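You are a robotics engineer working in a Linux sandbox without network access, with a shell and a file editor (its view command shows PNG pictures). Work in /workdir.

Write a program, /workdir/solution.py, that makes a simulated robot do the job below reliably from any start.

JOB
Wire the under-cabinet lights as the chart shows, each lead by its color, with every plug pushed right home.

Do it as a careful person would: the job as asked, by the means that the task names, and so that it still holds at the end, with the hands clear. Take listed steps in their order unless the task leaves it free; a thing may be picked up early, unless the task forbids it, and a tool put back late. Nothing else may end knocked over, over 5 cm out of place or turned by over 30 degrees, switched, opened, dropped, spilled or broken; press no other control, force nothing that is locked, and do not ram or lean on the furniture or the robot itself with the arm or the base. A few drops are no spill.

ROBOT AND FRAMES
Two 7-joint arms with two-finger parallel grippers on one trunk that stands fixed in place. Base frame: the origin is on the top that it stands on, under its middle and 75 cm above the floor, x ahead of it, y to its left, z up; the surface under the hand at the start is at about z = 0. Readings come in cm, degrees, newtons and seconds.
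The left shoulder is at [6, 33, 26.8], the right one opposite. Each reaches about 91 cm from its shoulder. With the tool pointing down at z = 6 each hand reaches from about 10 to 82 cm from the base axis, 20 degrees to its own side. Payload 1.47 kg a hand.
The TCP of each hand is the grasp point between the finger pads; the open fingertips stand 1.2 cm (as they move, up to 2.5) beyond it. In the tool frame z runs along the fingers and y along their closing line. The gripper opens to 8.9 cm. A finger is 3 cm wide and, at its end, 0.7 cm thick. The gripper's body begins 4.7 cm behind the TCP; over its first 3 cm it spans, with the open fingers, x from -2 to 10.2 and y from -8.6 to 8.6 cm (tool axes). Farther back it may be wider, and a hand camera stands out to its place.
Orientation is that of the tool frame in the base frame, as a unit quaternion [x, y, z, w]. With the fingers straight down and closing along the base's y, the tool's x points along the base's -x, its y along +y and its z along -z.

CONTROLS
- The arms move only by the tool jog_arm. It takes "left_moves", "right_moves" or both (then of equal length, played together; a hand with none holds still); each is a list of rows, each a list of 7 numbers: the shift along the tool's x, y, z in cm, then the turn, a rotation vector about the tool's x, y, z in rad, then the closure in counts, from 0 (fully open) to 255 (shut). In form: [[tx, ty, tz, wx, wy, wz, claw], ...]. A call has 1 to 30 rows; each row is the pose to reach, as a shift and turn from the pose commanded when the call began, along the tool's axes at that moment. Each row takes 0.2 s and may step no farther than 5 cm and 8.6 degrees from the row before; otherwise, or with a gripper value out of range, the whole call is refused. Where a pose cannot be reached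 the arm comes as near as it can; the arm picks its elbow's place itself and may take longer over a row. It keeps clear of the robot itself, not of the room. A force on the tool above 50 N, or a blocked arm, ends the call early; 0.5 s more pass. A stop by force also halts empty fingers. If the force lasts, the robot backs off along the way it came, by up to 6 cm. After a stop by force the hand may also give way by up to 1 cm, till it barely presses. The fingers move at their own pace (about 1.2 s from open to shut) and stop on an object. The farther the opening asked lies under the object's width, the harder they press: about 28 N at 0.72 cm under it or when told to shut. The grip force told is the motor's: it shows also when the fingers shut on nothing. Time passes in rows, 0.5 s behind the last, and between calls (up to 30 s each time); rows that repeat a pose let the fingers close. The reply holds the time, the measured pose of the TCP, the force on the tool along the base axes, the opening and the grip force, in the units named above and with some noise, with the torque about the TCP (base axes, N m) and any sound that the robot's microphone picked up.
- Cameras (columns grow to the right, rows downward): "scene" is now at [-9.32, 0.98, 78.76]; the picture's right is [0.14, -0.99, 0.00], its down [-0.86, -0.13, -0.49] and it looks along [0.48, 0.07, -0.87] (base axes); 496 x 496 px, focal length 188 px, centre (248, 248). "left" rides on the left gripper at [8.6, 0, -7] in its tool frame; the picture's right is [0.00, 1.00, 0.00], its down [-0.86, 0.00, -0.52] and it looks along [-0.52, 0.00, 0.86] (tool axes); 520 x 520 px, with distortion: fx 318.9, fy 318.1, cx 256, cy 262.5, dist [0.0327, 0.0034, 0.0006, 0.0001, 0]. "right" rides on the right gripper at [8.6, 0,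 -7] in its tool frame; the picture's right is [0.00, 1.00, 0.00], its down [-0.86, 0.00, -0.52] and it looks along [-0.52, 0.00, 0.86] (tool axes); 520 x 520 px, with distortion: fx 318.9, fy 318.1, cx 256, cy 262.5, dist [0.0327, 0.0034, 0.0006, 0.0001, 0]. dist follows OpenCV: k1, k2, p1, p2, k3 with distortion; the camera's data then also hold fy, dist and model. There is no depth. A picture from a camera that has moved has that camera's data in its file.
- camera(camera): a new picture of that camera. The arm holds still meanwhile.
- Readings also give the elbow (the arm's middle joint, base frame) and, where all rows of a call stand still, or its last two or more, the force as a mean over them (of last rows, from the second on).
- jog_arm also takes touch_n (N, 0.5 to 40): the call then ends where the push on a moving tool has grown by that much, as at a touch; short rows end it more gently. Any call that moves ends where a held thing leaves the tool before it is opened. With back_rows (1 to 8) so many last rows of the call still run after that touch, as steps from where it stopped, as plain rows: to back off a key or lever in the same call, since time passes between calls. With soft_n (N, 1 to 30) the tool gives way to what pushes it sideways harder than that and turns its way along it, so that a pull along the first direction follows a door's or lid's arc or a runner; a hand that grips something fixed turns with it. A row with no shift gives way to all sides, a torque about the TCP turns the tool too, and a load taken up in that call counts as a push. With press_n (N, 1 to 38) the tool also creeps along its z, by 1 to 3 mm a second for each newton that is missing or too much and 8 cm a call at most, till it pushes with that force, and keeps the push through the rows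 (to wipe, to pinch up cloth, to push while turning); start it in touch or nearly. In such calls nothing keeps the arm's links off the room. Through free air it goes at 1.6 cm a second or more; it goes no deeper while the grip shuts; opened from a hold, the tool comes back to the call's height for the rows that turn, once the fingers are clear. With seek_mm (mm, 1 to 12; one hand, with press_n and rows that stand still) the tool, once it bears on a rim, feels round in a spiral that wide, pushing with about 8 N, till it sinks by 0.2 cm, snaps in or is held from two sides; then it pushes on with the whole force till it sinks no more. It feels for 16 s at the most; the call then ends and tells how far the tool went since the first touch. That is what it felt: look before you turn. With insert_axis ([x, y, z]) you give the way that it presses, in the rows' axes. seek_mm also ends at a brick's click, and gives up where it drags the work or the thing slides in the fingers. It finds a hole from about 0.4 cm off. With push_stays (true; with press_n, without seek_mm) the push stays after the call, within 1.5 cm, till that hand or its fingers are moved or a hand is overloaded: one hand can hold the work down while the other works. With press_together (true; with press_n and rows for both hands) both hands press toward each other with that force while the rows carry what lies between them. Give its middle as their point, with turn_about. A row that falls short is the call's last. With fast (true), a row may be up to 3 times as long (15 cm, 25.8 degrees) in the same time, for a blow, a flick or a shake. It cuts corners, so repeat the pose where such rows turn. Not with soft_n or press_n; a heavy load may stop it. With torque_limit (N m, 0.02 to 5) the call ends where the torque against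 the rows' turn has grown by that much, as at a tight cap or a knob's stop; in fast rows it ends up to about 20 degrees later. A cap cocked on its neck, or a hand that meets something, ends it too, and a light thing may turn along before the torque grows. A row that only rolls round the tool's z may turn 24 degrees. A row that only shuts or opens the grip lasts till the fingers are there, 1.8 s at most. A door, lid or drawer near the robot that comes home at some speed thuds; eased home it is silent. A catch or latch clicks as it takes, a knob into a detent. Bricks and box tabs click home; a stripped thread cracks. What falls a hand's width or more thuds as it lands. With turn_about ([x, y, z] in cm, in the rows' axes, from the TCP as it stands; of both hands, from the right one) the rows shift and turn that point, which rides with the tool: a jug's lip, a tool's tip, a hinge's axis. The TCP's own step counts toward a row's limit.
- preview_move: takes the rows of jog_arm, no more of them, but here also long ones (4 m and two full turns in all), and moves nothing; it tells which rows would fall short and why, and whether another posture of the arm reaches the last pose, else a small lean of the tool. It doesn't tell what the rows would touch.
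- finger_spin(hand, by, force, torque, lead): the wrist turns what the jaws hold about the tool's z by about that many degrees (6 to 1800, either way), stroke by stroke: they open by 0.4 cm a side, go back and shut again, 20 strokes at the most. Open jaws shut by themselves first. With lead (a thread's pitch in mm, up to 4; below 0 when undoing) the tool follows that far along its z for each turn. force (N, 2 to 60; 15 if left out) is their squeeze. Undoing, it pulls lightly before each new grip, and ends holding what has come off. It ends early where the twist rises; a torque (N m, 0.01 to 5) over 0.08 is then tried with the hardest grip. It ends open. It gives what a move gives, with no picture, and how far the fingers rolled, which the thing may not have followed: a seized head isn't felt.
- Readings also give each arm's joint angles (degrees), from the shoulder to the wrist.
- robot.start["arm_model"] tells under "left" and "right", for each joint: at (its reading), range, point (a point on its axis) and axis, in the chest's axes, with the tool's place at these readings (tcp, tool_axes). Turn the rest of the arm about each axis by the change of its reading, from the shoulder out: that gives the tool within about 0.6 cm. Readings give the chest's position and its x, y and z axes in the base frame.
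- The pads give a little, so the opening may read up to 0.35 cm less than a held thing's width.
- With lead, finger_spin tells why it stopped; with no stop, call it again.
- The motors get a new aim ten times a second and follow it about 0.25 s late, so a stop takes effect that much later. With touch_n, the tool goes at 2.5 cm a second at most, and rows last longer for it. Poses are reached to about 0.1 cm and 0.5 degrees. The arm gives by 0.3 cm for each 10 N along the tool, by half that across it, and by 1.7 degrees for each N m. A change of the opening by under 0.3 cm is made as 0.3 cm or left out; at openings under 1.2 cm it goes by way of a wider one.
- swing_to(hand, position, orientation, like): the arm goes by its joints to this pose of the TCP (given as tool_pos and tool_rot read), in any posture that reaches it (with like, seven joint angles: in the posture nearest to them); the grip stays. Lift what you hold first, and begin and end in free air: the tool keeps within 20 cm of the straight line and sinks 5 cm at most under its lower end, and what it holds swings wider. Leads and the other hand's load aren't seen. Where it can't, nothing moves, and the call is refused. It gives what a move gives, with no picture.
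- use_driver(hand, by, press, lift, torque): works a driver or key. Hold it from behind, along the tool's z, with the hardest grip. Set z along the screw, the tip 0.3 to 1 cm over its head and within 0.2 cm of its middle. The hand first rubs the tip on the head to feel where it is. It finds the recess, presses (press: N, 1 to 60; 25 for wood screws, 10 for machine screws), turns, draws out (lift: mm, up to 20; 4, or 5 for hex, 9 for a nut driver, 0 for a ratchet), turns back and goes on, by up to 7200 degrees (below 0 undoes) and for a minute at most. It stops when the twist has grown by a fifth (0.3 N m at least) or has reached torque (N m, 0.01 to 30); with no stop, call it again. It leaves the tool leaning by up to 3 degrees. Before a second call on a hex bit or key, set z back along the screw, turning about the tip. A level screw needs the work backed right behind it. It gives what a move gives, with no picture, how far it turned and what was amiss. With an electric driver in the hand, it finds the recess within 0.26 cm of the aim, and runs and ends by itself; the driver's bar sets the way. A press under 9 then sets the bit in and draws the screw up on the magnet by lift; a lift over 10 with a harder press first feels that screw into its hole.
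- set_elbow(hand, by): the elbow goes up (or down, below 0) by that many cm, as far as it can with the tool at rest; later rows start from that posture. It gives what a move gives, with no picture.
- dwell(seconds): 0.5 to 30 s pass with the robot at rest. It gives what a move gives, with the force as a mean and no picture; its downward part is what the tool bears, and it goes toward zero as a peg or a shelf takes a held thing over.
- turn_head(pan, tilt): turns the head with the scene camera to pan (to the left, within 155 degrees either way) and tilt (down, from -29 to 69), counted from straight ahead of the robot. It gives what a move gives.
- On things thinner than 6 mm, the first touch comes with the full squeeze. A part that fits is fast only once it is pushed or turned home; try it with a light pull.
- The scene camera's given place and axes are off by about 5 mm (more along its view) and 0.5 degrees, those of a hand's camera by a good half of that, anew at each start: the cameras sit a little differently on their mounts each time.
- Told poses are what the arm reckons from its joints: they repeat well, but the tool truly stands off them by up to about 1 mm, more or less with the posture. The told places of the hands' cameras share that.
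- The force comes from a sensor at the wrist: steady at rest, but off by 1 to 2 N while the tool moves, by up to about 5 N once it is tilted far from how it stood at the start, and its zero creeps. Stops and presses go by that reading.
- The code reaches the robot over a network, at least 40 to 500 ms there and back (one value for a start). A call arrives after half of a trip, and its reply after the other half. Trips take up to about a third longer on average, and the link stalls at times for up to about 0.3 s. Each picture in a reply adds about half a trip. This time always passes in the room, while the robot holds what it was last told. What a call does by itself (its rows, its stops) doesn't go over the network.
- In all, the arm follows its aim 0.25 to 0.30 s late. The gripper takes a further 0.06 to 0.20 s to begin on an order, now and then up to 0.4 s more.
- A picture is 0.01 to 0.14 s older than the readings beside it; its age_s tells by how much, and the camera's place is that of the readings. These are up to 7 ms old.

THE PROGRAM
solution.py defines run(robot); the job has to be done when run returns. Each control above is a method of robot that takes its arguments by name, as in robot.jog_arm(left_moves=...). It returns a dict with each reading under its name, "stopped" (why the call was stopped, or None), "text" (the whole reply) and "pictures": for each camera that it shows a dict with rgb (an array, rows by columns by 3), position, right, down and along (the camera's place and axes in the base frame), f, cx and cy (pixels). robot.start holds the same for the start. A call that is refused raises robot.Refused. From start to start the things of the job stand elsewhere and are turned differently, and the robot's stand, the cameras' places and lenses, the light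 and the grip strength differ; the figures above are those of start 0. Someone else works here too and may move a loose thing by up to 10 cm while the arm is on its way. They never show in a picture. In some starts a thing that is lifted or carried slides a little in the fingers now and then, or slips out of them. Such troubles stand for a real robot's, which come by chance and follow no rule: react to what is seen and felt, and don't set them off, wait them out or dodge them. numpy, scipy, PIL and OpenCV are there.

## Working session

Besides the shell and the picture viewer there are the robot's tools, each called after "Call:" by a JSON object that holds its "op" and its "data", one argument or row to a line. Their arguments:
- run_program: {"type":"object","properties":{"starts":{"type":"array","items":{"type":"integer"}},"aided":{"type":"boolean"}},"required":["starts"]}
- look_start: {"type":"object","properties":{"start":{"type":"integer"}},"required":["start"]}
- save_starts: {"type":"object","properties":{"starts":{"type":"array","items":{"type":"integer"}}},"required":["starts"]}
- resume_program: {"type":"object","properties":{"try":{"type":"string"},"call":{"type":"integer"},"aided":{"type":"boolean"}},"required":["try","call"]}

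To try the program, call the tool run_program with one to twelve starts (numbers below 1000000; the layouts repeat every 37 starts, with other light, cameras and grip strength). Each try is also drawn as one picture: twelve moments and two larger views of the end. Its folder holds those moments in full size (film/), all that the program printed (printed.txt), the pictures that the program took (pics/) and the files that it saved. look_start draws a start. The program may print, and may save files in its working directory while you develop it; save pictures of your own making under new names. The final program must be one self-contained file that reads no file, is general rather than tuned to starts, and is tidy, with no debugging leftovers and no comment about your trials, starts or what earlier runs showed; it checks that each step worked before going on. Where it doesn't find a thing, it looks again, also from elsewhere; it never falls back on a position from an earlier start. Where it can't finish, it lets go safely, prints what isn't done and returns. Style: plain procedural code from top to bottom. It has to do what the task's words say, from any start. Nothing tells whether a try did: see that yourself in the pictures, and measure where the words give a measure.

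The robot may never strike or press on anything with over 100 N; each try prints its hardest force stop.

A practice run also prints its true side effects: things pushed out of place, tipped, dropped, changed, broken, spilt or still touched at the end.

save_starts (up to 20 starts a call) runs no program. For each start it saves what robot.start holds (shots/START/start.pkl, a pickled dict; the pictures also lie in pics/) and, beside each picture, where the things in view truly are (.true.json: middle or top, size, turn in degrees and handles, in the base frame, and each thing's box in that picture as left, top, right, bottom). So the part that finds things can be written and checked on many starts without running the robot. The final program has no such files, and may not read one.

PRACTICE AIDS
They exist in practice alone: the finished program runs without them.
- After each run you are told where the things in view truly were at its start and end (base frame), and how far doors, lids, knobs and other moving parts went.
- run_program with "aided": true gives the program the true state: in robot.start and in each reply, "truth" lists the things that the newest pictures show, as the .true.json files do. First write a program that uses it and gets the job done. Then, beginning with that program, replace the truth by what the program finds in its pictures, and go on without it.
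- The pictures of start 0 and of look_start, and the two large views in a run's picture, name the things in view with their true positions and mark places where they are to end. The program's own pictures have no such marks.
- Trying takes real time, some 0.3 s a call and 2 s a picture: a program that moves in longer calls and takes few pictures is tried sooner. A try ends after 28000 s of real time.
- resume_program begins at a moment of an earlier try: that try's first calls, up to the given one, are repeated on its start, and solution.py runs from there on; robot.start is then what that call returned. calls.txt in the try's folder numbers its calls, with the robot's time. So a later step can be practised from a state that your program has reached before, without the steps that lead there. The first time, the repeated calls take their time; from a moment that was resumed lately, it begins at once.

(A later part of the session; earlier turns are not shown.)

View /workdir/dev/m1.png

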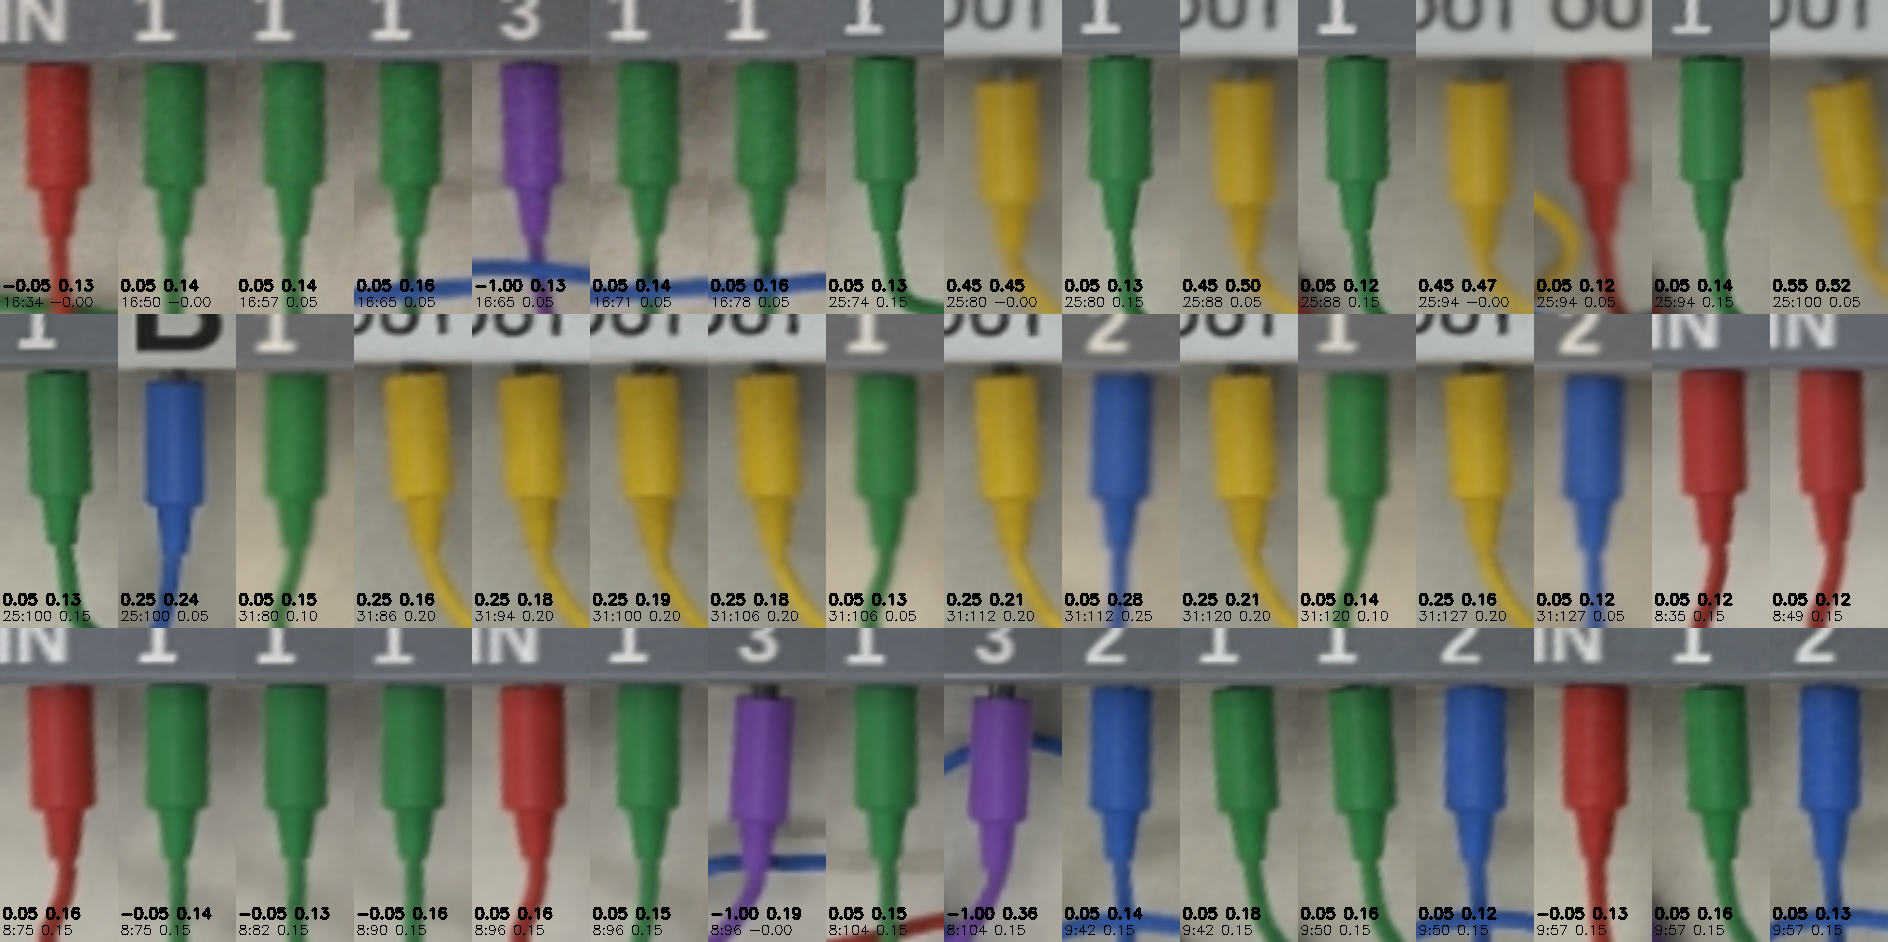

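```bash
cd /workdir; wc -l src/*.py dev/*.py; cat src/10_head.py src/20_motion.py
```

```text
  115 src/10_head.py
  118 src/20_motion.py
   38 src/30_rail.py
   74 src/35_ports.py
   39 src/40_colors.py
  102 src/50_table.py
  155 src/60_plan.py
  113 src/70_act.py
   55 src/80_main.py
   42 dev/ba.py
   30 dev/base.py
   40 dev/coarse.py
   23 dev/collect.py
   64 dev/debug.py
    7 dev/first.py
   17 dev/geo.py
   18 dev/held.py
   35 dev/kin.py
   30 dev/lib.py
   25 dev/m3.py
    9 dev/mont.py
   10 dev/mp.py
    9 dev/pp.py
   15 dev/seq.py
   10 dev/st.py
   13 dev/t_cal.py
   11 dev/t_cal2.py
    8 dev/t_cal3.py
   16 dev/t_cal4.py
   28 dev/t_cal5.py
    9 dev/t_cal6.py
   16 dev/t_ch.py
   21 dev/t_col.py
   19 dev/t_fing.py
   20 dev/t_fing2.py
   31 dev/t_held.py
   17 dev/t_held2.py
   14 dev/t_held3.py
   22 dev/t_held4.py
   19 dev/t_map.py
   14 dev/t_plug.py
   34 dev/t_seat.py
   22 dev/t_tool.py
    9 dev/t_tool2.py
   13 dev/t_tool3.py
   28 dev/top.py
 1577 total
"""Wire the under-cabinet lights as the chart shows.

Lengths are in cm and angles in degrees. The rail frame has s along the rail (to the right,
seen from the front), t into the rail and z up, from the foot of the middle of its front.
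A tool pose is (position, (yaw, pitch, roll)): with all angles zero the fingers point down,
close along the base's y, and the hand camera stands on the side of the base's +x.
A plug is held pointing along the yaw, so its tip is under the camera.
"""
import cv2
import numpy as np
from scipy.optimize import least_squares, minimize
from scipy.spatial.transform import Rotation

# The rail: its ports from left to right, and its devices (from s, to s, depth, grey level).
PORT_S = np.array([-32.4, -23.4, -16.2, -12.4, -8.6, -1.4, 5.5, 9.2, 13.0, 16.7, 23.6, 31.9])
PORT_NAMES = ["sensor OUT", "driver OUT", "dimmer AUX", "dimmer IN", "dimmer OUT", "light A",
              "splitter IN", "splitter 1", "splitter 2", "splitter 3", "light B", "light C"]
DEVICES = [(-34.8, -30.1, 5.0, 222), (-28.7, -20.0, 5.0, 56), (-18.2, -6.6, 5.0, 222), (-3.2, 0.4, 2.6, 222),
           (3.7, 18.6, 5.0, 113), (21.8, 25.4, 2.6, 222), (30.1, 33.7, 2.6, 222)]
RAIL_HALF, RAIL_DEPTH, BOARD_TOP, DEVICE_TOP, PORT_Z = 36.5, 9.0, 3.0, 5.4, 4.2

# The leads: their colors, how these show against white, and a plug's measures from its middle.
COLORS = ["red", "yellow", "green", "blue", "purple", "black"]
TONES = np.array([[0.89, 0.35, 0.36], [1.09, 0.94, 0.32], [0.31, 0.67, 0.44], [0.30, 0.49, 0.96], [0.56, 0.38, 0.85]])
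PLUG_RADIUS, PLUG_HALF, PLUG_SHOULDER, PLUG_BACK, CORD_LENGTH = 0.6, 2.3, 1.35, -1.25, 38.0

# The hands: openings, heights of the TCP, and how far behind its middle a plug is gripped.
SIDE = {"left": 1, "right": -1}
OPEN, WIDE, NARROW, SHUT = 8.9, 5.8, 2.3, 0.0
ON_TABLE, OVER_CORDS, HOVER, HIGH = 2.62, 2.95, 10.5, 30.0
GRIP_BACK = 0.45
UP = np.array([0.0, 0.0, 1.0])

# In the tool frame: the hand camera with its right, down and along, and the outer corner of an open finger.
CAMERA_PLACE = np.array([8.6, 0.0, -7.0])
CAMERA_AXES = np.array([[0.0, 1.0, 0.0], [-0.856, 0.0, -0.517], [-0.517, 0.0, 0.856]])
FINGER_CORNER = np.array([1.5, 5.19, 1.03])


# ---------------------------------------------------------------- geometry

def heading(yaw):
    return np.stack([np.cos(np.radians(yaw)), np.sin(np.radians(yaw)), np.zeros(np.shape(yaw))], -1)


def bearing(vector):
    return np.degrees(np.arctan2(vector[..., 1], vector[..., 0]))


def span(vector):
    """The level length of a vector."""
    return np.hypot(vector[..., 0], vector[..., 1])


def wrap(angle):
    return (angle + 180.0) % 360.0 - 180.0


def at_height(position, z):
    return np.array([position[0], position[1], z])


def patch(position, yaw, ahead, aside, cell=0.1):
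    """A level grid of points around a position, over (from, to) along the yaw and across it."""
    u, v = np.meshgrid(*[np.linspace(a, b, round((b - a) / cell) + 1) for a, b in (ahead, aside)])
    return position + u[..., None] * heading(yaw) + v[..., None] * heading(yaw + 90)


def tool_axes(angles):
    yaw, pitch, roll = angles
    return Rotation.from_euler("ZXY", [yaw, roll, -pitch], degrees=True).as_matrix() @ np.diag([1.0, -1.0, -1.0])


def rail_axes(rail):
    return np.array([heading(rail["yaw"] - 90), heading(rail["yaw"]), UP])


def from_rail(rail, s, t, z=0.0):
    return rail["origin"] + np.stack(np.broadcast_arrays(s, t, z), -1) @ rail_axes(rail)


def to_rail(rail, points):
    return np.moveaxis((points - rail["origin"]) @ rail_axes(rail).T, -1, 0)


def project(picture, points):
    """Pixel places of points in the base frame."""
    rays = np.asarray(points, float) - picture["position"]
    depth = np.maximum(rays @ picture["along"], 1e-3)
    x = np.clip(rays @ picture["right"] / depth, -3, 3)
    y = np.clip(rays @ picture["down"] / depth, -3, 3)
    k1, k2, p1, p2, k3 = picture.get("dist", np.zeros(5))
    r2 = x * x + y * y
    gain = 1 + r2 * (k1 + r2 * (k2 + r2 * k3))
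    u = x * gain + 2 * p1 * x * y + p2 * (r2 + 2 * x * x)
    v = y * gain + 2 * p2 * x * y + p1 * (r2 + 2 * y * y)
    return np.stack([picture["f"] * u + picture["cx"], picture.get("fy", picture["f"]) * v + picture["cy"]], -1)


def sample(picture, image, points):
    """The values of an image at a grid of points in the base frame; zero outside the picture."""
    return cv2.remap(image, project(picture, points).astype(np.float32), None, cv2.INTER_LINEAR)


def in_tool_frame(picture, errors):
    """A hand's picture with its camera's place and axes in the tool frame, given that hand's errors."""
    right, down, along = Rotation.from_rotvec(errors[3:6]).as_matrix().T @ CAMERA_AXES
    return dict(picture, position=CAMERA_PLACE + errors[:3] @ CAMERA_AXES, right=right, down=down, along=along)


def in_base_frame(picture, errors):
    """The same in the base frame, by the tool's pose as it read when the picture was taken."""
    camera, (position, axes) = in_tool_frame(picture, errors), picture["tool"]
    return dict(camera, position=position + errors[6:] + axes @ camera["position"],
                **{name: axes @ camera[name] for name in ("right", "down", "along")})


# ---------------------------------------------------------------- moving

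def shoulder(hand):
    return np.array([6.0, 33.0 * SIDE[hand], 0.0])


def wrist_turn(hand, position, yaw):
    """About how far the last joint stands from the middle of its range in such a pose."""
    return wrap(yaw - bearing(position - shoulder(hand)))


def measured(job, hand):
    """The tool's pose as it reads, with the yaw counted round as the last joint is."""
    reading = job["reading"]
    position = np.array(reading[hand + "_tool_pos"], float)
    axes = Rotation.from_quat(reading[hand + "_tool_rot"]).as_matrix() @ np.diag([1.0, -1.0, -1.0])
    yaw, pitch, roll = Rotation.from_matrix(axes).as_euler("ZYX", degrees=True)
    rough = bearing(position - shoulder(hand)) + SIDE[hand] * reading[hand + "_joint angles"][6]
    return position, np.array([rough + wrap(yaw - rough), -pitch, roll])


def row(start, pose, opening):
    axes = tool_axes(start[1])
    turn = Rotation.from_matrix(axes.T @ tool_axes(pose[1])).as_rotvec()
    claw = {OPEN: 0, SHUT: 255}.get(opening, 250 - 27.9 * opening)
    return [float(x) for x in (*(axes.T @ (pose[0] - start[0])), *turn, claw)]


def between(hand, start, goal, share):
    """A pose on the straight way, bent round the shoulder where it would pass close under it."""
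    position = start[0] + share * (goal[0] - start[0])
    outward = (position - shoulder(hand)) * [1, 1, 0]
    least = min(span(start[0] - shoulder(hand)), span(goal[0] - shoulder(hand)), 32.0)
    return position + outward * max(least / span(outward) - 1, 0), start[1] + share * (goal[1] - start[1])


def jog(job, goals, step=3.8, hold=0, **options):
    """Take one hand or both to their poses. Tells whether they got there unhindered."""
    starts = {hand: job["aim"][hand] for hand in goals}
    goals = {hand: (np.array(position, float), np.array([yaw, pitch, roll], float))
             for hand, (position, (yaw, pitch, roll)) in goals.items()}
    for hand, (position, angles) in goals.items():
        angles[0] = bearing(position - shoulder(hand)) + wrist_turn(hand, position, angles[0])
    count = max(max(np.linalg.norm(goals[h][0] - starts[h][0]) / step,
                    np.abs(goals[h][1] - starts[h][1]).sum() / 8.3, 1) for h in goals)
    shares = np.linspace(0, 1, int(np.ceil(count)) + 1)[1:]
    for part in np.array_split(shares, int(np.ceil(len(shares) / 20))):
        part = [*part, *[1.0] * (hold if part[-1] == 1 else 0)]
        ways = {hand: [between(hand, starts[hand], goals[hand], share) for share in part] for hand in goals}
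        moves = {hand + "_moves": [row(job["aim"][hand], pose, job["opening"][hand]) for pose in way]
                 for hand, way in ways.items()}
        job["reading"] = job["robot"].jog_arm(**moves, **options)
        arrived = not job["reading"]["stopped"]
        for hand, way in ways.items():
            position, angles = measured(job, hand)
            arrived &= np.linalg.norm(position - way[-1][0]) < 1.5 and np.abs(wrap(angles - way[-1][1])).max() < 4
        for hand, way in ways.items():
            job["aim"][hand] = way[-1] if arrived and "press_n" not in options else measured(job, hand)
        if not arrived:
            return False
    return True


def move(job, hand, position, angles=None, **options):
    return jog(job, {hand: (position, job["aim"][hand][1] if angles is None else angles)}, **options)


def rise(job, hand, z, **options):
    """Go straight up to a height, unless the tool is higher already."""
    position = job["aim"][hand][0]
    return position[2] >= z or move(job, hand, at_height(position, z), **options)


def jaws(job, hand, opening):
    """Open or shut the jaws where they are. Tells the width between them."""
    job["opening"][hand] = opening
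    move(job, hand, job["aim"][hand][0], hold=2)
    return job["reading"][hand + "_grip_width"]


def straighten(job, hand):
    """Bring the elbow back on top where the arm has wound itself aside. The hand must be high in free air."""
    joints = job["reading"][hand + "_joint angles"]
    position, angles = job["aim"][hand]
    like = [-SIDE[hand] * bearing(position - shoulder(hand)), -20, 0, 120, 0, 80, SIDE[hand] * wrist_turn(hand, position, angles[0])]
    if max(abs(joints[i] - like[i]) for i in (0, 2, 4)) < 30:
        return
    try:
        job["reading"] = job["robot"].swing_to(hand=hand, position=position.tolist(), like=[float(x) for x in like],
                                               orientation=Rotation.from_matrix(tool_axes(angles)).as_quat().tolist())
    except job["robot"].Refused:
        return
    job["aim"][hand] = measured(job, hand)


def park(job, hand):
    """Take a hand out to its own side, so that the other has the table to itself."""
    return move(job, hand, at_height(shoulder(hand) + 38 * heading(45 * SIDE[hand]), HIGH), (20 * SIDE[hand], 0, 0))


def other(hand):
    return "right" if hand == "left" else "left"


def look(job, hand):
    """A picture of a hand's camera, with the slope below its axis at which the fingers begin."""
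    picture = remount(job["robot"].camera(camera=hand)["pictures"][hand], job["mount"][hand])
    return dict(picture, fingers=0.16 if job["opening"][hand] == OPEN else 0.09)


def viewing_pose(target, angles, distance, below):
    """The pose in which the hand camera has the target at that distance, so far below its axis."""
    axes = tool_axes(angles)
    slope = np.radians(31.15 - below)
    sight = axes @ [-np.sin(slope), 0.0, np.cos(slope)]
    return target - distance * sight - axes @ [8.6, 0.0, -7.0], np.array(angles, float)
```

```bash
cd /workdir; cat src/30_rail.py src/35_ports.py src/40_colors.py
```

```text
# ---------------------------------------------------------------- the rail

def rail_features(rgb):
    logs = np.log(cv2.GaussianBlur(rgb.astype(np.float32), (0, 0), 1) + 8)
    return np.dstack([logs.mean(2), 2 * (logs[..., 0] - logs[..., 2])])


def rail_template(cell):
    s, t = np.meshgrid(np.arange(-40, 40, cell / 2), np.arange(-3, 12, cell / 2))
    image = np.full(s.shape + (3,), (190, 185, 172), np.float32)
    image[(np.abs(s) < RAIL_HALF) & (t > -2.2) & (t < RAIL_DEPTH - 1.5)] = 105, 65, 35
    for first, last, depth, grey in DEVICES:
        if depth < 3:
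            image[np.hypot(s - (first + last) / 2, t - 5.2) < 3.2] = 200, 195, 180
        image[(s > first) & (s < last) & (t > -1.2) & (t < depth)] = grey
    return rail_features(cv2.resize(image, None, fx=0.5, fy=0.5, interpolation=cv2.INTER_AREA))


def match_rail(picture, centre, yaws, scope, cell):
    """The best match of the rail's top view near a centre, as (score, rail)."""
    template = rail_template(cell)
    s, t = np.meshgrid(np.arange(-40 - scope, 40 + scope, cell), np.arange(-3 - scope, 12 + scope, cell))
    best = -1.0, None
    for yaw in yaws:
        frame = {"origin": centre, "yaw": yaw}
        view = sample(picture, picture["rgb"], from_rail(frame, s, t, DEVICE_TOP))
        scores = cv2.matchTemplate(rail_features(view), template, cv2.TM_CCOEFF_NORMED)
        _, score, _, (i, j) = cv2.minMaxLoc(scores)
        if score > best[0]:
            best = score, {"origin": from_rail(frame, i * cell - scope, j * cell - scope), "yaw": yaw}
    return best


def rail_in_scene(picture):
    _, rail = match_rail(picture, np.array([45.0, 0.0, 0.0]), np.arange(-180, 180, 3.0), 36, 0.75)
    return match_rail(picture, rail["origin"], rail["yaw"] + np.arange(-3, 3.1, 0.25), 3, 0.25)



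def peak(scores):
    """The highest score and its place as (column, row), to a fraction of a cell."""
    _, best, _, (i, j) = cv2.minMaxLoc(scores[1:-1, 1:-1])
    across, along = scores[j + 1, i:i + 3], scores[j:j + 3, i + 1]
    shifts = [(v[2] - v[0]) / max(4 * v[1] - 2 * v[0] - 2 * v[2], 1e-6) for v in (across, along)]
    return best, np.array([i + 1, j + 1]) + np.clip(shifts, -1, 1)


def find_ports(picture, rail, scope):
    """The ports that show as dark discs within some scope of where they should be, as (number, pixel)."""
    cell = 0.04
    ring = np.hypot(*np.meshgrid(*[np.arange(-20, 21) * cell] * 2))
    template = cv2.GaussianBlur((ring > 0.33).astype(np.float32), (0, 0), 2)
    offsets = np.arange(-20 - int(scope / cell), 21 + int(scope / cell)) * cell
    grey = np.log(picture["rgb"].astype(np.float32).mean(2) + 8)
    found = []
    for port, s in enumerate(PORT_S):
        pixel = project(picture, from_rail(rail, s, 0.0, PORT_Z))
        if pixel.min() < 25 or (pixel > np.array(grey.shape[::-1]) - 25).any():
            continue
        view = sample(picture, grey, from_rail(rail, s + offsets[None, :], 0.0, PORT_Z + offsets[:, None]))
        score, place = peak(cv2.matchTemplate(view, template, cv2.TM_CCOEFF_NORMED))
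        ds, dz = offsets[20] + place * cell
        if score > 0.72:
            found.append((port, project(picture, from_rail(rail, s + ds, 0.0, PORT_Z + dz))))
    return found


def find_fingertips(pictures):
    """The outer corners of the open fingers, which are dark in all of a hand's pictures, as (place, pixel)."""
    cell, camera = 0.03, in_tool_frame(pictures[0], np.zeros(9))
    shade = np.log(np.max([p["rgb"].mean(2) / np.percentile(p["rgb"], 80) for p in pictures], 0) + 0.15).astype(np.float32)
    x, y, z = np.meshgrid(0.0, *[np.arange(-44, 45) * cell] * 2, indexing="xy")
    offsets = np.stack([x, y, z], -1)[:, 0]
    template = cv2.GaussianBlur((offsets[29:-29, 29:-29].max(2) > 0).astype(np.float32), (0, 0), 1.5)
    found = []
    for mirror in np.array([[1, 1, 1], [1, -1, 1]]):
        view = sample(camera, shade, (FINGER_CORNER + offsets) * mirror)
        score, place = peak(cv2.matchTemplate(view, template, cv2.TM_CCOEFF_NORMED))
        if score > 0.85:
            seen = FINGER_CORNER + np.r_[0.0, (place[::-1] - 29) * cell]
            found.append((FINGER_CORNER * mirror, project(camera, seen * mirror)))
    return found


def fit_rail(views, rail):
    """The rail's place and the errors of each hand that best explain the ports and fingertips in the views.

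    A hand's errors are the shift and turn of its camera's mount and the shift of its readings.
    Also tells, for each hand, how many sightings of a port agree with the fit.
    """
    def unpack(x):
        return ({"origin": rail["origin"] + [x[0], x[1], 0.0], "yaw": rail["yaw"] + x[2]},
                {"left": x[3:12], "right": x[12:]})

    def misses(x):
        place, errors = unpack(x)
        ports = [project(in_base_frame(picture, errors[hand]), from_rail(place, PORT_S[port], 0.0, PORT_Z)) - pixel
                 for hand, picture, port, pixel in sightings]
        tips = [10 * (project(in_tool_frame(views[hand][0], errors[hand]), corner) - pixel) for hand, corner, pixel in fingertips]
        return np.reshape(ports + tips, (-1, 2))

    x = np.zeros(21)
    spread = np.r_[3, 3, 3, np.tile(np.repeat([0.3, 0.006, 0.15], 3), 2)]
    fingertips = [(hand, *found) for hand in views for found in find_fingertips(views[hand])]
    for scope in (1.3, 0.4):
        place, errors = unpack(x)
        sightings = [(hand, picture, port, pixel) for hand in views for picture in views[hand]
                     for port, pixel in find_ports(in_base_frame(picture, errors[hand]), place, scope)]
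        x = least_squares(lambda x: np.r_[misses(x).ravel(), 2 * x / spread], x, loss="soft_l1", x_scale=spread).x
    agreed = [sighting[0] for sighting, miss in zip(sightings, misses(x)) if np.hypot(*miss) < 2]
    return (*unpack(x), {hand: agreed.count(hand) for hand in SIDE})


# ---------------------------------------------------------------- colors

def color_maps(rgb):
    """For each pixel, how much it shows of each lead color, from 0 to 1."""
    rgb = cv2.GaussianBlur(rgb.astype(np.float32), (0, 0), 0.6)
    grey = rgb.mean(2)
    tones = rgb / np.median(rgb[grey >= np.median(grey)], axis=0)
    grey = tones.mean(2)
    chroma = (tones - grey[..., None]) / (grey[..., None] + 0.05)
    known = (TONES - TONES.mean(1, keepdims=True)) / (TONES.mean(1, keepdims=True) + 0.05)
    strengths = np.linalg.norm(known, axis=1)
    along = chroma @ (known.T / strengths)
    strength = np.linalg.norm(chroma, axis=2, keepdims=True)
    fitting = (along >= along.max(2, keepdims=True)) & (along > 0.9 * strength)
    maps = fitting * np.clip((along / strengths - 0.25) / 0.4, 0, 1)
    ground = cv2.morphologyEx(grey, cv2.MORPH_CLOSE, np.ones((41, 41)))
    black = np.clip((0.6 - grey / (ground + 0.01)) / 0.18, 0, 1) * np.clip((0.3 - strength[..., 0]) / 0.1, 0, 1)
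    return np.dstack([maps, black]).astype(np.float32)


def read_chart(picture, rail):
    """The color that the chart draws at each port, or None where that is not plain to see.

    The card leans behind the rail, with a row of colored stubs that are spaced like the ports.
    """
    maps = cv2.GaussianBlur(color_maps(picture["rgb"]), (0, 0), 1)
    along = 0.57 * np.r_[PORT_S, (PORT_S[1:] + PORT_S[:-1]) / 2]
    s, t = [grid.reshape(-1, 1) for grid in np.meshgrid(np.arange(-14, 14, 0.15), np.arange(16, 30, 0.25))]
    best, stubs = 0.0, None
    for turn in np.radians(np.arange(-15, 15.1, 1.5)):
        shown = sample(picture, maps, from_rail(rail, s + along * np.cos(turn), t + along * np.sin(turn), 16.1))
        scores = shown[:, :12].max(2).sum(1) - shown[:, 12:].max(2).sum(1)
        if scores.max() > best:
            best, stubs = scores.max(), shown[scores.argmax(), :12]
    if best < 9 or stubs.max(1).min() < 0.5 or (np.bincount(stubs.argmax(1), minlength=6) != 2).any():
        return None
    return [int(color) for color in stubs.argmax(1)]
```

```bash
cd /workdir; cat src/50_table.py src/60_plan.py
```

```text
# ---------------------------------------------------------------- the leads on the table

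def in_rail(rail, points, margin):
    s, t, _ = to_rail(rail, points)
    return (np.abs(s) < RAIL_HALF + margin) & (t > -margin) & (t < RAIL_DEPTH + margin)


def in_seated_plugs(job, points, margin):
    """Whether points lie under or over a plug that sticks in the rail."""
    s, t, _ = to_rail(job["rail"], points)
    inside = np.zeros(s.shape, bool)
    for port in job["filled"]:
        inside |= np.abs(s - PORT_S[port]) < PLUG_RADIUS + margin
    return inside & (t < 0) & (t > -PLUG_HALF - PLUG_SHOULDER - margin)


def in_sight(job, picture, points):
    """Whether a hand's picture shows points on the table, clear of the fingers, the rail and the robot."""
    pixels, rays = project(picture, points), picture["position"] - points
    seen = (pixels > 2).all(-1) & (pixels < np.array(picture["rgb"].shape[1::-1]) - 3).all(-1)
    seen &= rays @ picture["down"] > picture["fingers"] * (rays @ picture["along"])
    for hand in SIDE:
        seen &= span(points - shoulder(hand)) > 8.5
    for z in (PLUG_RADIUS, BOARD_TOP, DEVICE_TOP):
        seen &= ~in_rail(job["rail"], points + rays * (z - points[..., 2:]) / rays[..., 2:], 0.1)
    return seen & ~in_seated_plugs(job, points + rays * (PORT_Z - points[..., 2:]) / rays[..., 2:], 0.25)


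def map_table(job, pictures, lengthwise, crosswise, cell):
    """The colors on the table over (from, to) in s and in t, each spot from the nearest camera that sees it."""
    points = from_rail(job["rail"], *np.meshgrid(np.arange(*lengthwise, cell), np.arange(*crosswise, cell)), PLUG_RADIUS)
    maps = np.zeros(points.shape[:2] + (len(COLORS),), np.float32)
    nearest = np.full(points.shape[:2], np.inf)
    for picture in pictures:
        distance = span(points - picture["position"])
        better = in_sight(job, picture, points) & (distance < nearest)
        maps[better] = sample(picture, color_maps(picture["rgb"]), points)[better]
        nearest[better] = distance[better]
    return {"rail": job["rail"], "corner": (lengthwise[0], crosswise[0]), "cell": cell, "points": points,
            "maps": np.ascontiguousarray(np.moveaxis(maps, 2, 0))}


def lookup(table, image, points):
    """The values of a map of the table at a grid of points."""
    s, t, _ = to_rail(table["rail"], points)
    places = (np.stack([s, t], -1) - table["corner"]) / table["cell"]
    return cv2.remap(image, places.astype(np.float32), None, cv2.INTER_LINEAR)


def plug_outline():
    """A plug's colored parts from above, on the grid that plug_likeness takes."""
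    u, v, _ = np.moveaxis(patch(np.zeros(3), 0.0, (-3.0, 2.3), (-1.1, 1.1)), -1, 0)
    radius = np.interp(u, [-3.0, -PLUG_HALF, PLUG_BACK - 0.05, PLUG_BACK + 0.05, PLUG_SHOULDER - 0.05, PLUG_SHOULDER + 0.05],
                       [0.2, 0.28, 0.45, PLUG_RADIUS, PLUG_RADIUS, -0.1])
    return np.clip((radius - np.abs(v)) / 0.1 + 0.5, 0, 1)


def plug_likeness(table, color, outline, x, y, yaw):
    shown = lookup(table, table["maps"][color], patch(np.array([x, y, PLUG_RADIUS]), yaw, (-3.0, 2.3), (-1.1, 1.1)))
    return 2 * (shown * outline).sum() / (shown.sum() + outline.sum())


def find_plugs(table, color):
    """The plugs of a color that lie on the table, the plainest first."""
    outline, plugs = plug_outline(), []
    thick = cv2.GaussianBlur(table["maps"][color], (0, 0), 0.5 / table["cell"])
    for _ in range(6):
        if thick.max() < 0.55:
            break
        middle = table["points"][np.unravel_index(thick.argmax(), thick.shape)]
        thick[span(table["points"] - middle) < 1.6] = 0
        yaw = max(range(0, 360, 12), key=lambda yaw: plug_likeness(table, color, outline, *middle[:2], yaw))
        fits = [minimize(lambda x: -plug_likeness(table, color, outline, *x), first, method="Nelder-Mead",
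                         options={"initial_simplex": first + np.eye(4, 3) * [0.3, 0.3, 8], "xatol": 0.03, "fatol": 0.001})
                for first in (np.r_[middle[:2], yaw], np.r_[middle[:2], yaw + 180])]
        fit = min(fits, key=lambda fit: fit.fun)
        if -fit.fun > 0.72:
            plugs.append({"color": color, "position": at_height(fit.x, PLUG_RADIUS), "yaw": wrap(fit.x[2]), "score": -fit.fun})
    plugs.sort(key=lambda plug: -plug["score"])
    return [plug for i, plug in enumerate(plugs) if all(span(plug["position"] - p["position"]) > 1.1 for p in plugs[:i])]


def foreign(table, color, points):
    """The area of the other colors at a grid of points 0.1 cm apart."""
    return 0.01 * sum(lookup(table, image, points).sum() for k, image in enumerate(table["maps"]) if k != color)


def trace_cord(table, plug):
    """Points of a plug's cord, 1 cm apart from its neck on, each with the cord's direction there."""
    point, yaw = plug["position"] - PLUG_HALF * heading(plug["yaw"]), plug["yaw"] + 180
    turns, trace = np.arange(-36, 37, 3), []
    for _ in range(22):
        rays = point + np.arange(0.3, 2.2, 0.1)[None, :, None] * heading(yaw + turns)[:, None, :]
        scores = lookup(table, table["maps"][plug["color"]], rays).mean(1) - 0.002 * np.abs(turns)
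        if scores.max() < 0.2:
            break
        yaw += turns[scores.argmax()]
        point = point + heading(yaw)
        trace.append((point, yaw))
    return trace


# ---------------------------------------------------------------- choosing the next step

def reaches(hand, position, yaw):
    """Whether a hand can stand upright at such places, clear of both arms' feet."""
    radius = span(position - shoulder(hand))
    good = (radius > 25) & (radius < 70) & (np.abs(wrist_turn(hand, position, yaw)) < 160)
    for foot in (shoulder("left"), shoulder("right"), np.zeros(3)):
        good &= (span(position - foot) > 18) & (span(position + 9 * heading(yaw) - foot) > 16)
    return good


def port_place(job, port, back=0.0):
    """The middle of a plug that is so far short of home in a port."""
    return from_rail(job["rail"], PORT_S[port], -PLUG_SHOULDER - back, PORT_Z)


def serves(job, hand, port):
    return reaches(hand, port_place(job, port), job["rail"]["yaw"])


def has_room(job, plugs, position, yaw, opening):
    """Whether the fingers can come down there past the rail, the plugs in it and the plugs on the table."""
    half = opening / 2
    if in_rail(job["rail"], patch(position, yaw, (-1.55, 1.55), (-half - 2.6, half + 2.6), 0.3), 0.15).any():
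        return False
    if in_seated_plugs(job, patch(position, yaw, (-1.55, 1.55), (-half - 2.2, half + 2.2), 0.3), 0.5).any():
        return False
    for plug in plugs:
        axis = plug["position"] + np.linspace(-1.8, 1.8, 7)[:, None] * heading(plug["yaw"]) - position
        ahead, aside = np.abs(axis @ heading(yaw)), np.abs(axis @ heading(yaw + 90))
        if ((ahead < 2.25) & (aside < half + 1.9)).any():
            return False
    return True


def side_grip(job, table, plugs, plug):
    """The grip on a plug's flanks, or None where something is in the way or lies across it."""
    position, yaw, color = plug["position"] - GRIP_BACK * heading(plug["yaw"]), plug["yaw"], plug["color"]
    if not has_room(job, [p for p in plugs if p is not plug], position, yaw, NARROW):
        return None
    if foreign(table, color, patch(plug["position"], yaw, (-2.0, 1.1), (-0.3, 0.3))) > 0.1:
        return None
    cords = sum(lookup(table, image, patch(position, yaw, (-1.6, 1.6), aside)).sum()
                for image in table["maps"] for aside in ((-2.2, -0.8), (0.8, 2.2)))
    return {"kind": "side", "plug": plug, "position": position, "yaw": yaw, "opening": NARROW, "slack": 0.0,
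            "height": OVER_CORDS if 0.01 * cords > 0.15 else ON_TABLE, "widths": (1.05, 1.4)}


def end_grip(job, plugs, plug):
    """The grip on both ends of a plug that lies along the rail, or None."""
    s, t, _ = to_rail(job["rail"], plug["position"])
    position, yaw = from_rail(job["rail"], s, min(t, -1.8), PLUG_RADIUS), job["rail"]["yaw"]
    if abs(np.sin(np.radians(plug["yaw"] - yaw))) < 0.8:
        return None
    if not has_room(job, [p for p in plugs if p is not plug], position, yaw, WIDE):
        return None
    return {"kind": "ends", "plug": plug, "position": position, "yaw": yaw, "opening": WIDE, "slack": 0.0,
            "height": ON_TABLE, "widths": (0.9, 5.2)}


def cord_grips(job, table, plugs, plug):
    """Grips on a plug's cord, wherever that lies by itself."""
    grips = []
    for length, (position, yaw) in enumerate(trace_cord(table, plug), 1):
        crowded = foreign(table, plug["color"], patch(position, yaw, (-1.8, 1.8), (-1.9, 1.9))) > 0.15
        if length >= 3 and not crowded and has_room(job, plugs, position, yaw, NARROW):
            grips += [{"kind": "cord", "plug": plug, "position": position, "yaw": yaw + turn, "opening": NARROW,
                       "slack": length + PLUG_HALF, "height": ON_TABLE, "widths": (-1.0, 0.7)} for turn in (0, 180)]
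    return grips


def better_place(job, table, plugs, hand, grip):
    """Where to take a grip so that its plug comes to lie in the open, as (cost, place)."""
    plug, rail = grip["plug"], job["rail"]
    places = from_rail(rail, *np.meshgrid(np.arange(-44.0, 44.0), np.arange(-30.0, -6.0)), PLUG_RADIUS)
    behind = plug["position"] - places
    yaws = bearing(behind) if grip["slack"] else np.full(places.shape[:2], plug["yaw"])
    spots = places + np.minimum(grip["slack"], span(behind))[..., None] * heading(yaws)
    rest = sum(image for color, image in enumerate(table["maps"]) if color != plug["color"])
    cost = 0.03 * span(behind) + 12 * lookup(table, cv2.blur(rest, (55, 55)), spots)
    cost += 0.4 * np.clip(to_rail(rail, spots)[1] + 10, 0, None) + 0.6 * np.clip(5 - span(spots - plug["position"]), 0, None)
    for neighbour in plugs:
        if neighbour is not plug:
            cost += 0.6 * np.clip(6.5 - span(spots - neighbour["position"]), 0, None)
    usable = np.zeros(cost.shape, bool)
    for port in job["ports"][plug["color"]]:
        if port in job["filled"]:
            cost[span(places - port_place(job, port)) > CORD_LENGTH - grip["slack"] - 2] = np.inf
            continue
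        for taker in SIDE:
            if serves(job, taker, port):
                usable |= np.all([reaches(taker, spots + shift, yaws) for shift in 2 * heading(np.arange(0, 360, 90))], 0)
    cost[~usable] += 4
    cost[~reaches(hand, places, grip["yaw"])] = np.inf
    return cost.min(), places[np.unravel_index(cost.argmin(), cost.shape)]


def plugging_steps(job, plugs, grip):
    """The ways to put a plug into a port straight from where it lies, each with its cost."""
    plug, rail = grip["plug"], job["rail"]
    mates = [p for p in plugs if p["color"] == plug["color"] and p is not plug]
    ports = [port for port in job["ports"][plug["color"]] if port not in job["filled"]]
    steps = []
    for hand in SIDE:
        for port in ports:
            if not reaches(hand, grip["position"], grip["yaw"]) or not serves(job, hand, port):
                continue
            place = port_place(job, port)
            turn = wrist_turn(hand, place, rail["yaw"]) - wrist_turn(hand, grip["position"], grip["yaw"])
            cost = 0.003 * abs(turn) + 0.01 * span(place - shoulder(hand)) + 0.5 * (grip["height"] == OVER_CORDS)
            if len(ports) == 2:
                cost += 4
                for mate in mates:
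                    trailing = mate["position"] - place
                    landing = place + trailing * min(1.0, (CORD_LENGTH + 2) / span(trailing))
                    cost += 0.15 * max(to_rail(rail, landing)[1] + 9, 0) + 0.03 * abs(span(trailing) - CORD_LENGTH)
            steps.append(dict(grip, hand=hand, port=port, cost=cost))
    return steps


def shifting_steps(job, table, plugs, plug, grips):
    """The ways to bring a plug out into the open, each with its cost."""
    steps = []
    for hand in SIDE:
        for grip in [g for g in grips if reaches(hand, g["position"], g["yaw"])][:8]:
            cost, place = better_place(job, table, plugs, hand, grip)
            cost += 0.1 * grip["slack"] + 0.003 * abs(wrist_turn(hand, grip["position"], grip["yaw"]))
            steps.append(dict(grip, hand=hand, place=place, cost=cost + 0.01 * span(grip["position"] - shoulder(hand))))
    return [step for step in steps if np.isfinite(step["cost"])]


def setbacks(job, step):
    """How often much the same step has been tried before."""
    return sum(tried["kind"] == step["kind"] and tried["hand"] == step["hand"]
               and tried["plug"]["color"] == step["plug"]["color"] and ("port" in tried) == ("port" in step)
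               and span(tried["position"] - step["position"]) < 2.0 for tried in job["tried"])


def choose_step(job, table, plugs):
    """First clear the strip under the ports, then finish a lead that is begun, then begin another."""
    steps = []
    for plug in plugs:
        side = side_grip(job, table, plugs, plug)
        direct = [step for step in (plugging_steps(job, plugs, side) if side else []) if setbacks(job, step) < 2]
        cornered = not side and in_rail(job["rail"], plug["position"], 5.0)
        begun = any(port in job["filled"] for port in job["ports"][plug["color"]])
        steps += direct
        if not direct:
            grips = [side] if side else [end_grip(job, plugs, plug)] if cornered else []
            grips = [grip for grip in grips if grip] + cord_grips(job, table, plugs, plug)
            steps += [dict(step, cost=step["cost"] + (-4 if cornered else 0 if begun else 8))
                      for step in shifting_steps(job, table, plugs, plug, grips)]
    return min(steps, key=lambda step: step["cost"] + 3 * setbacks(job, step), default=None)
```

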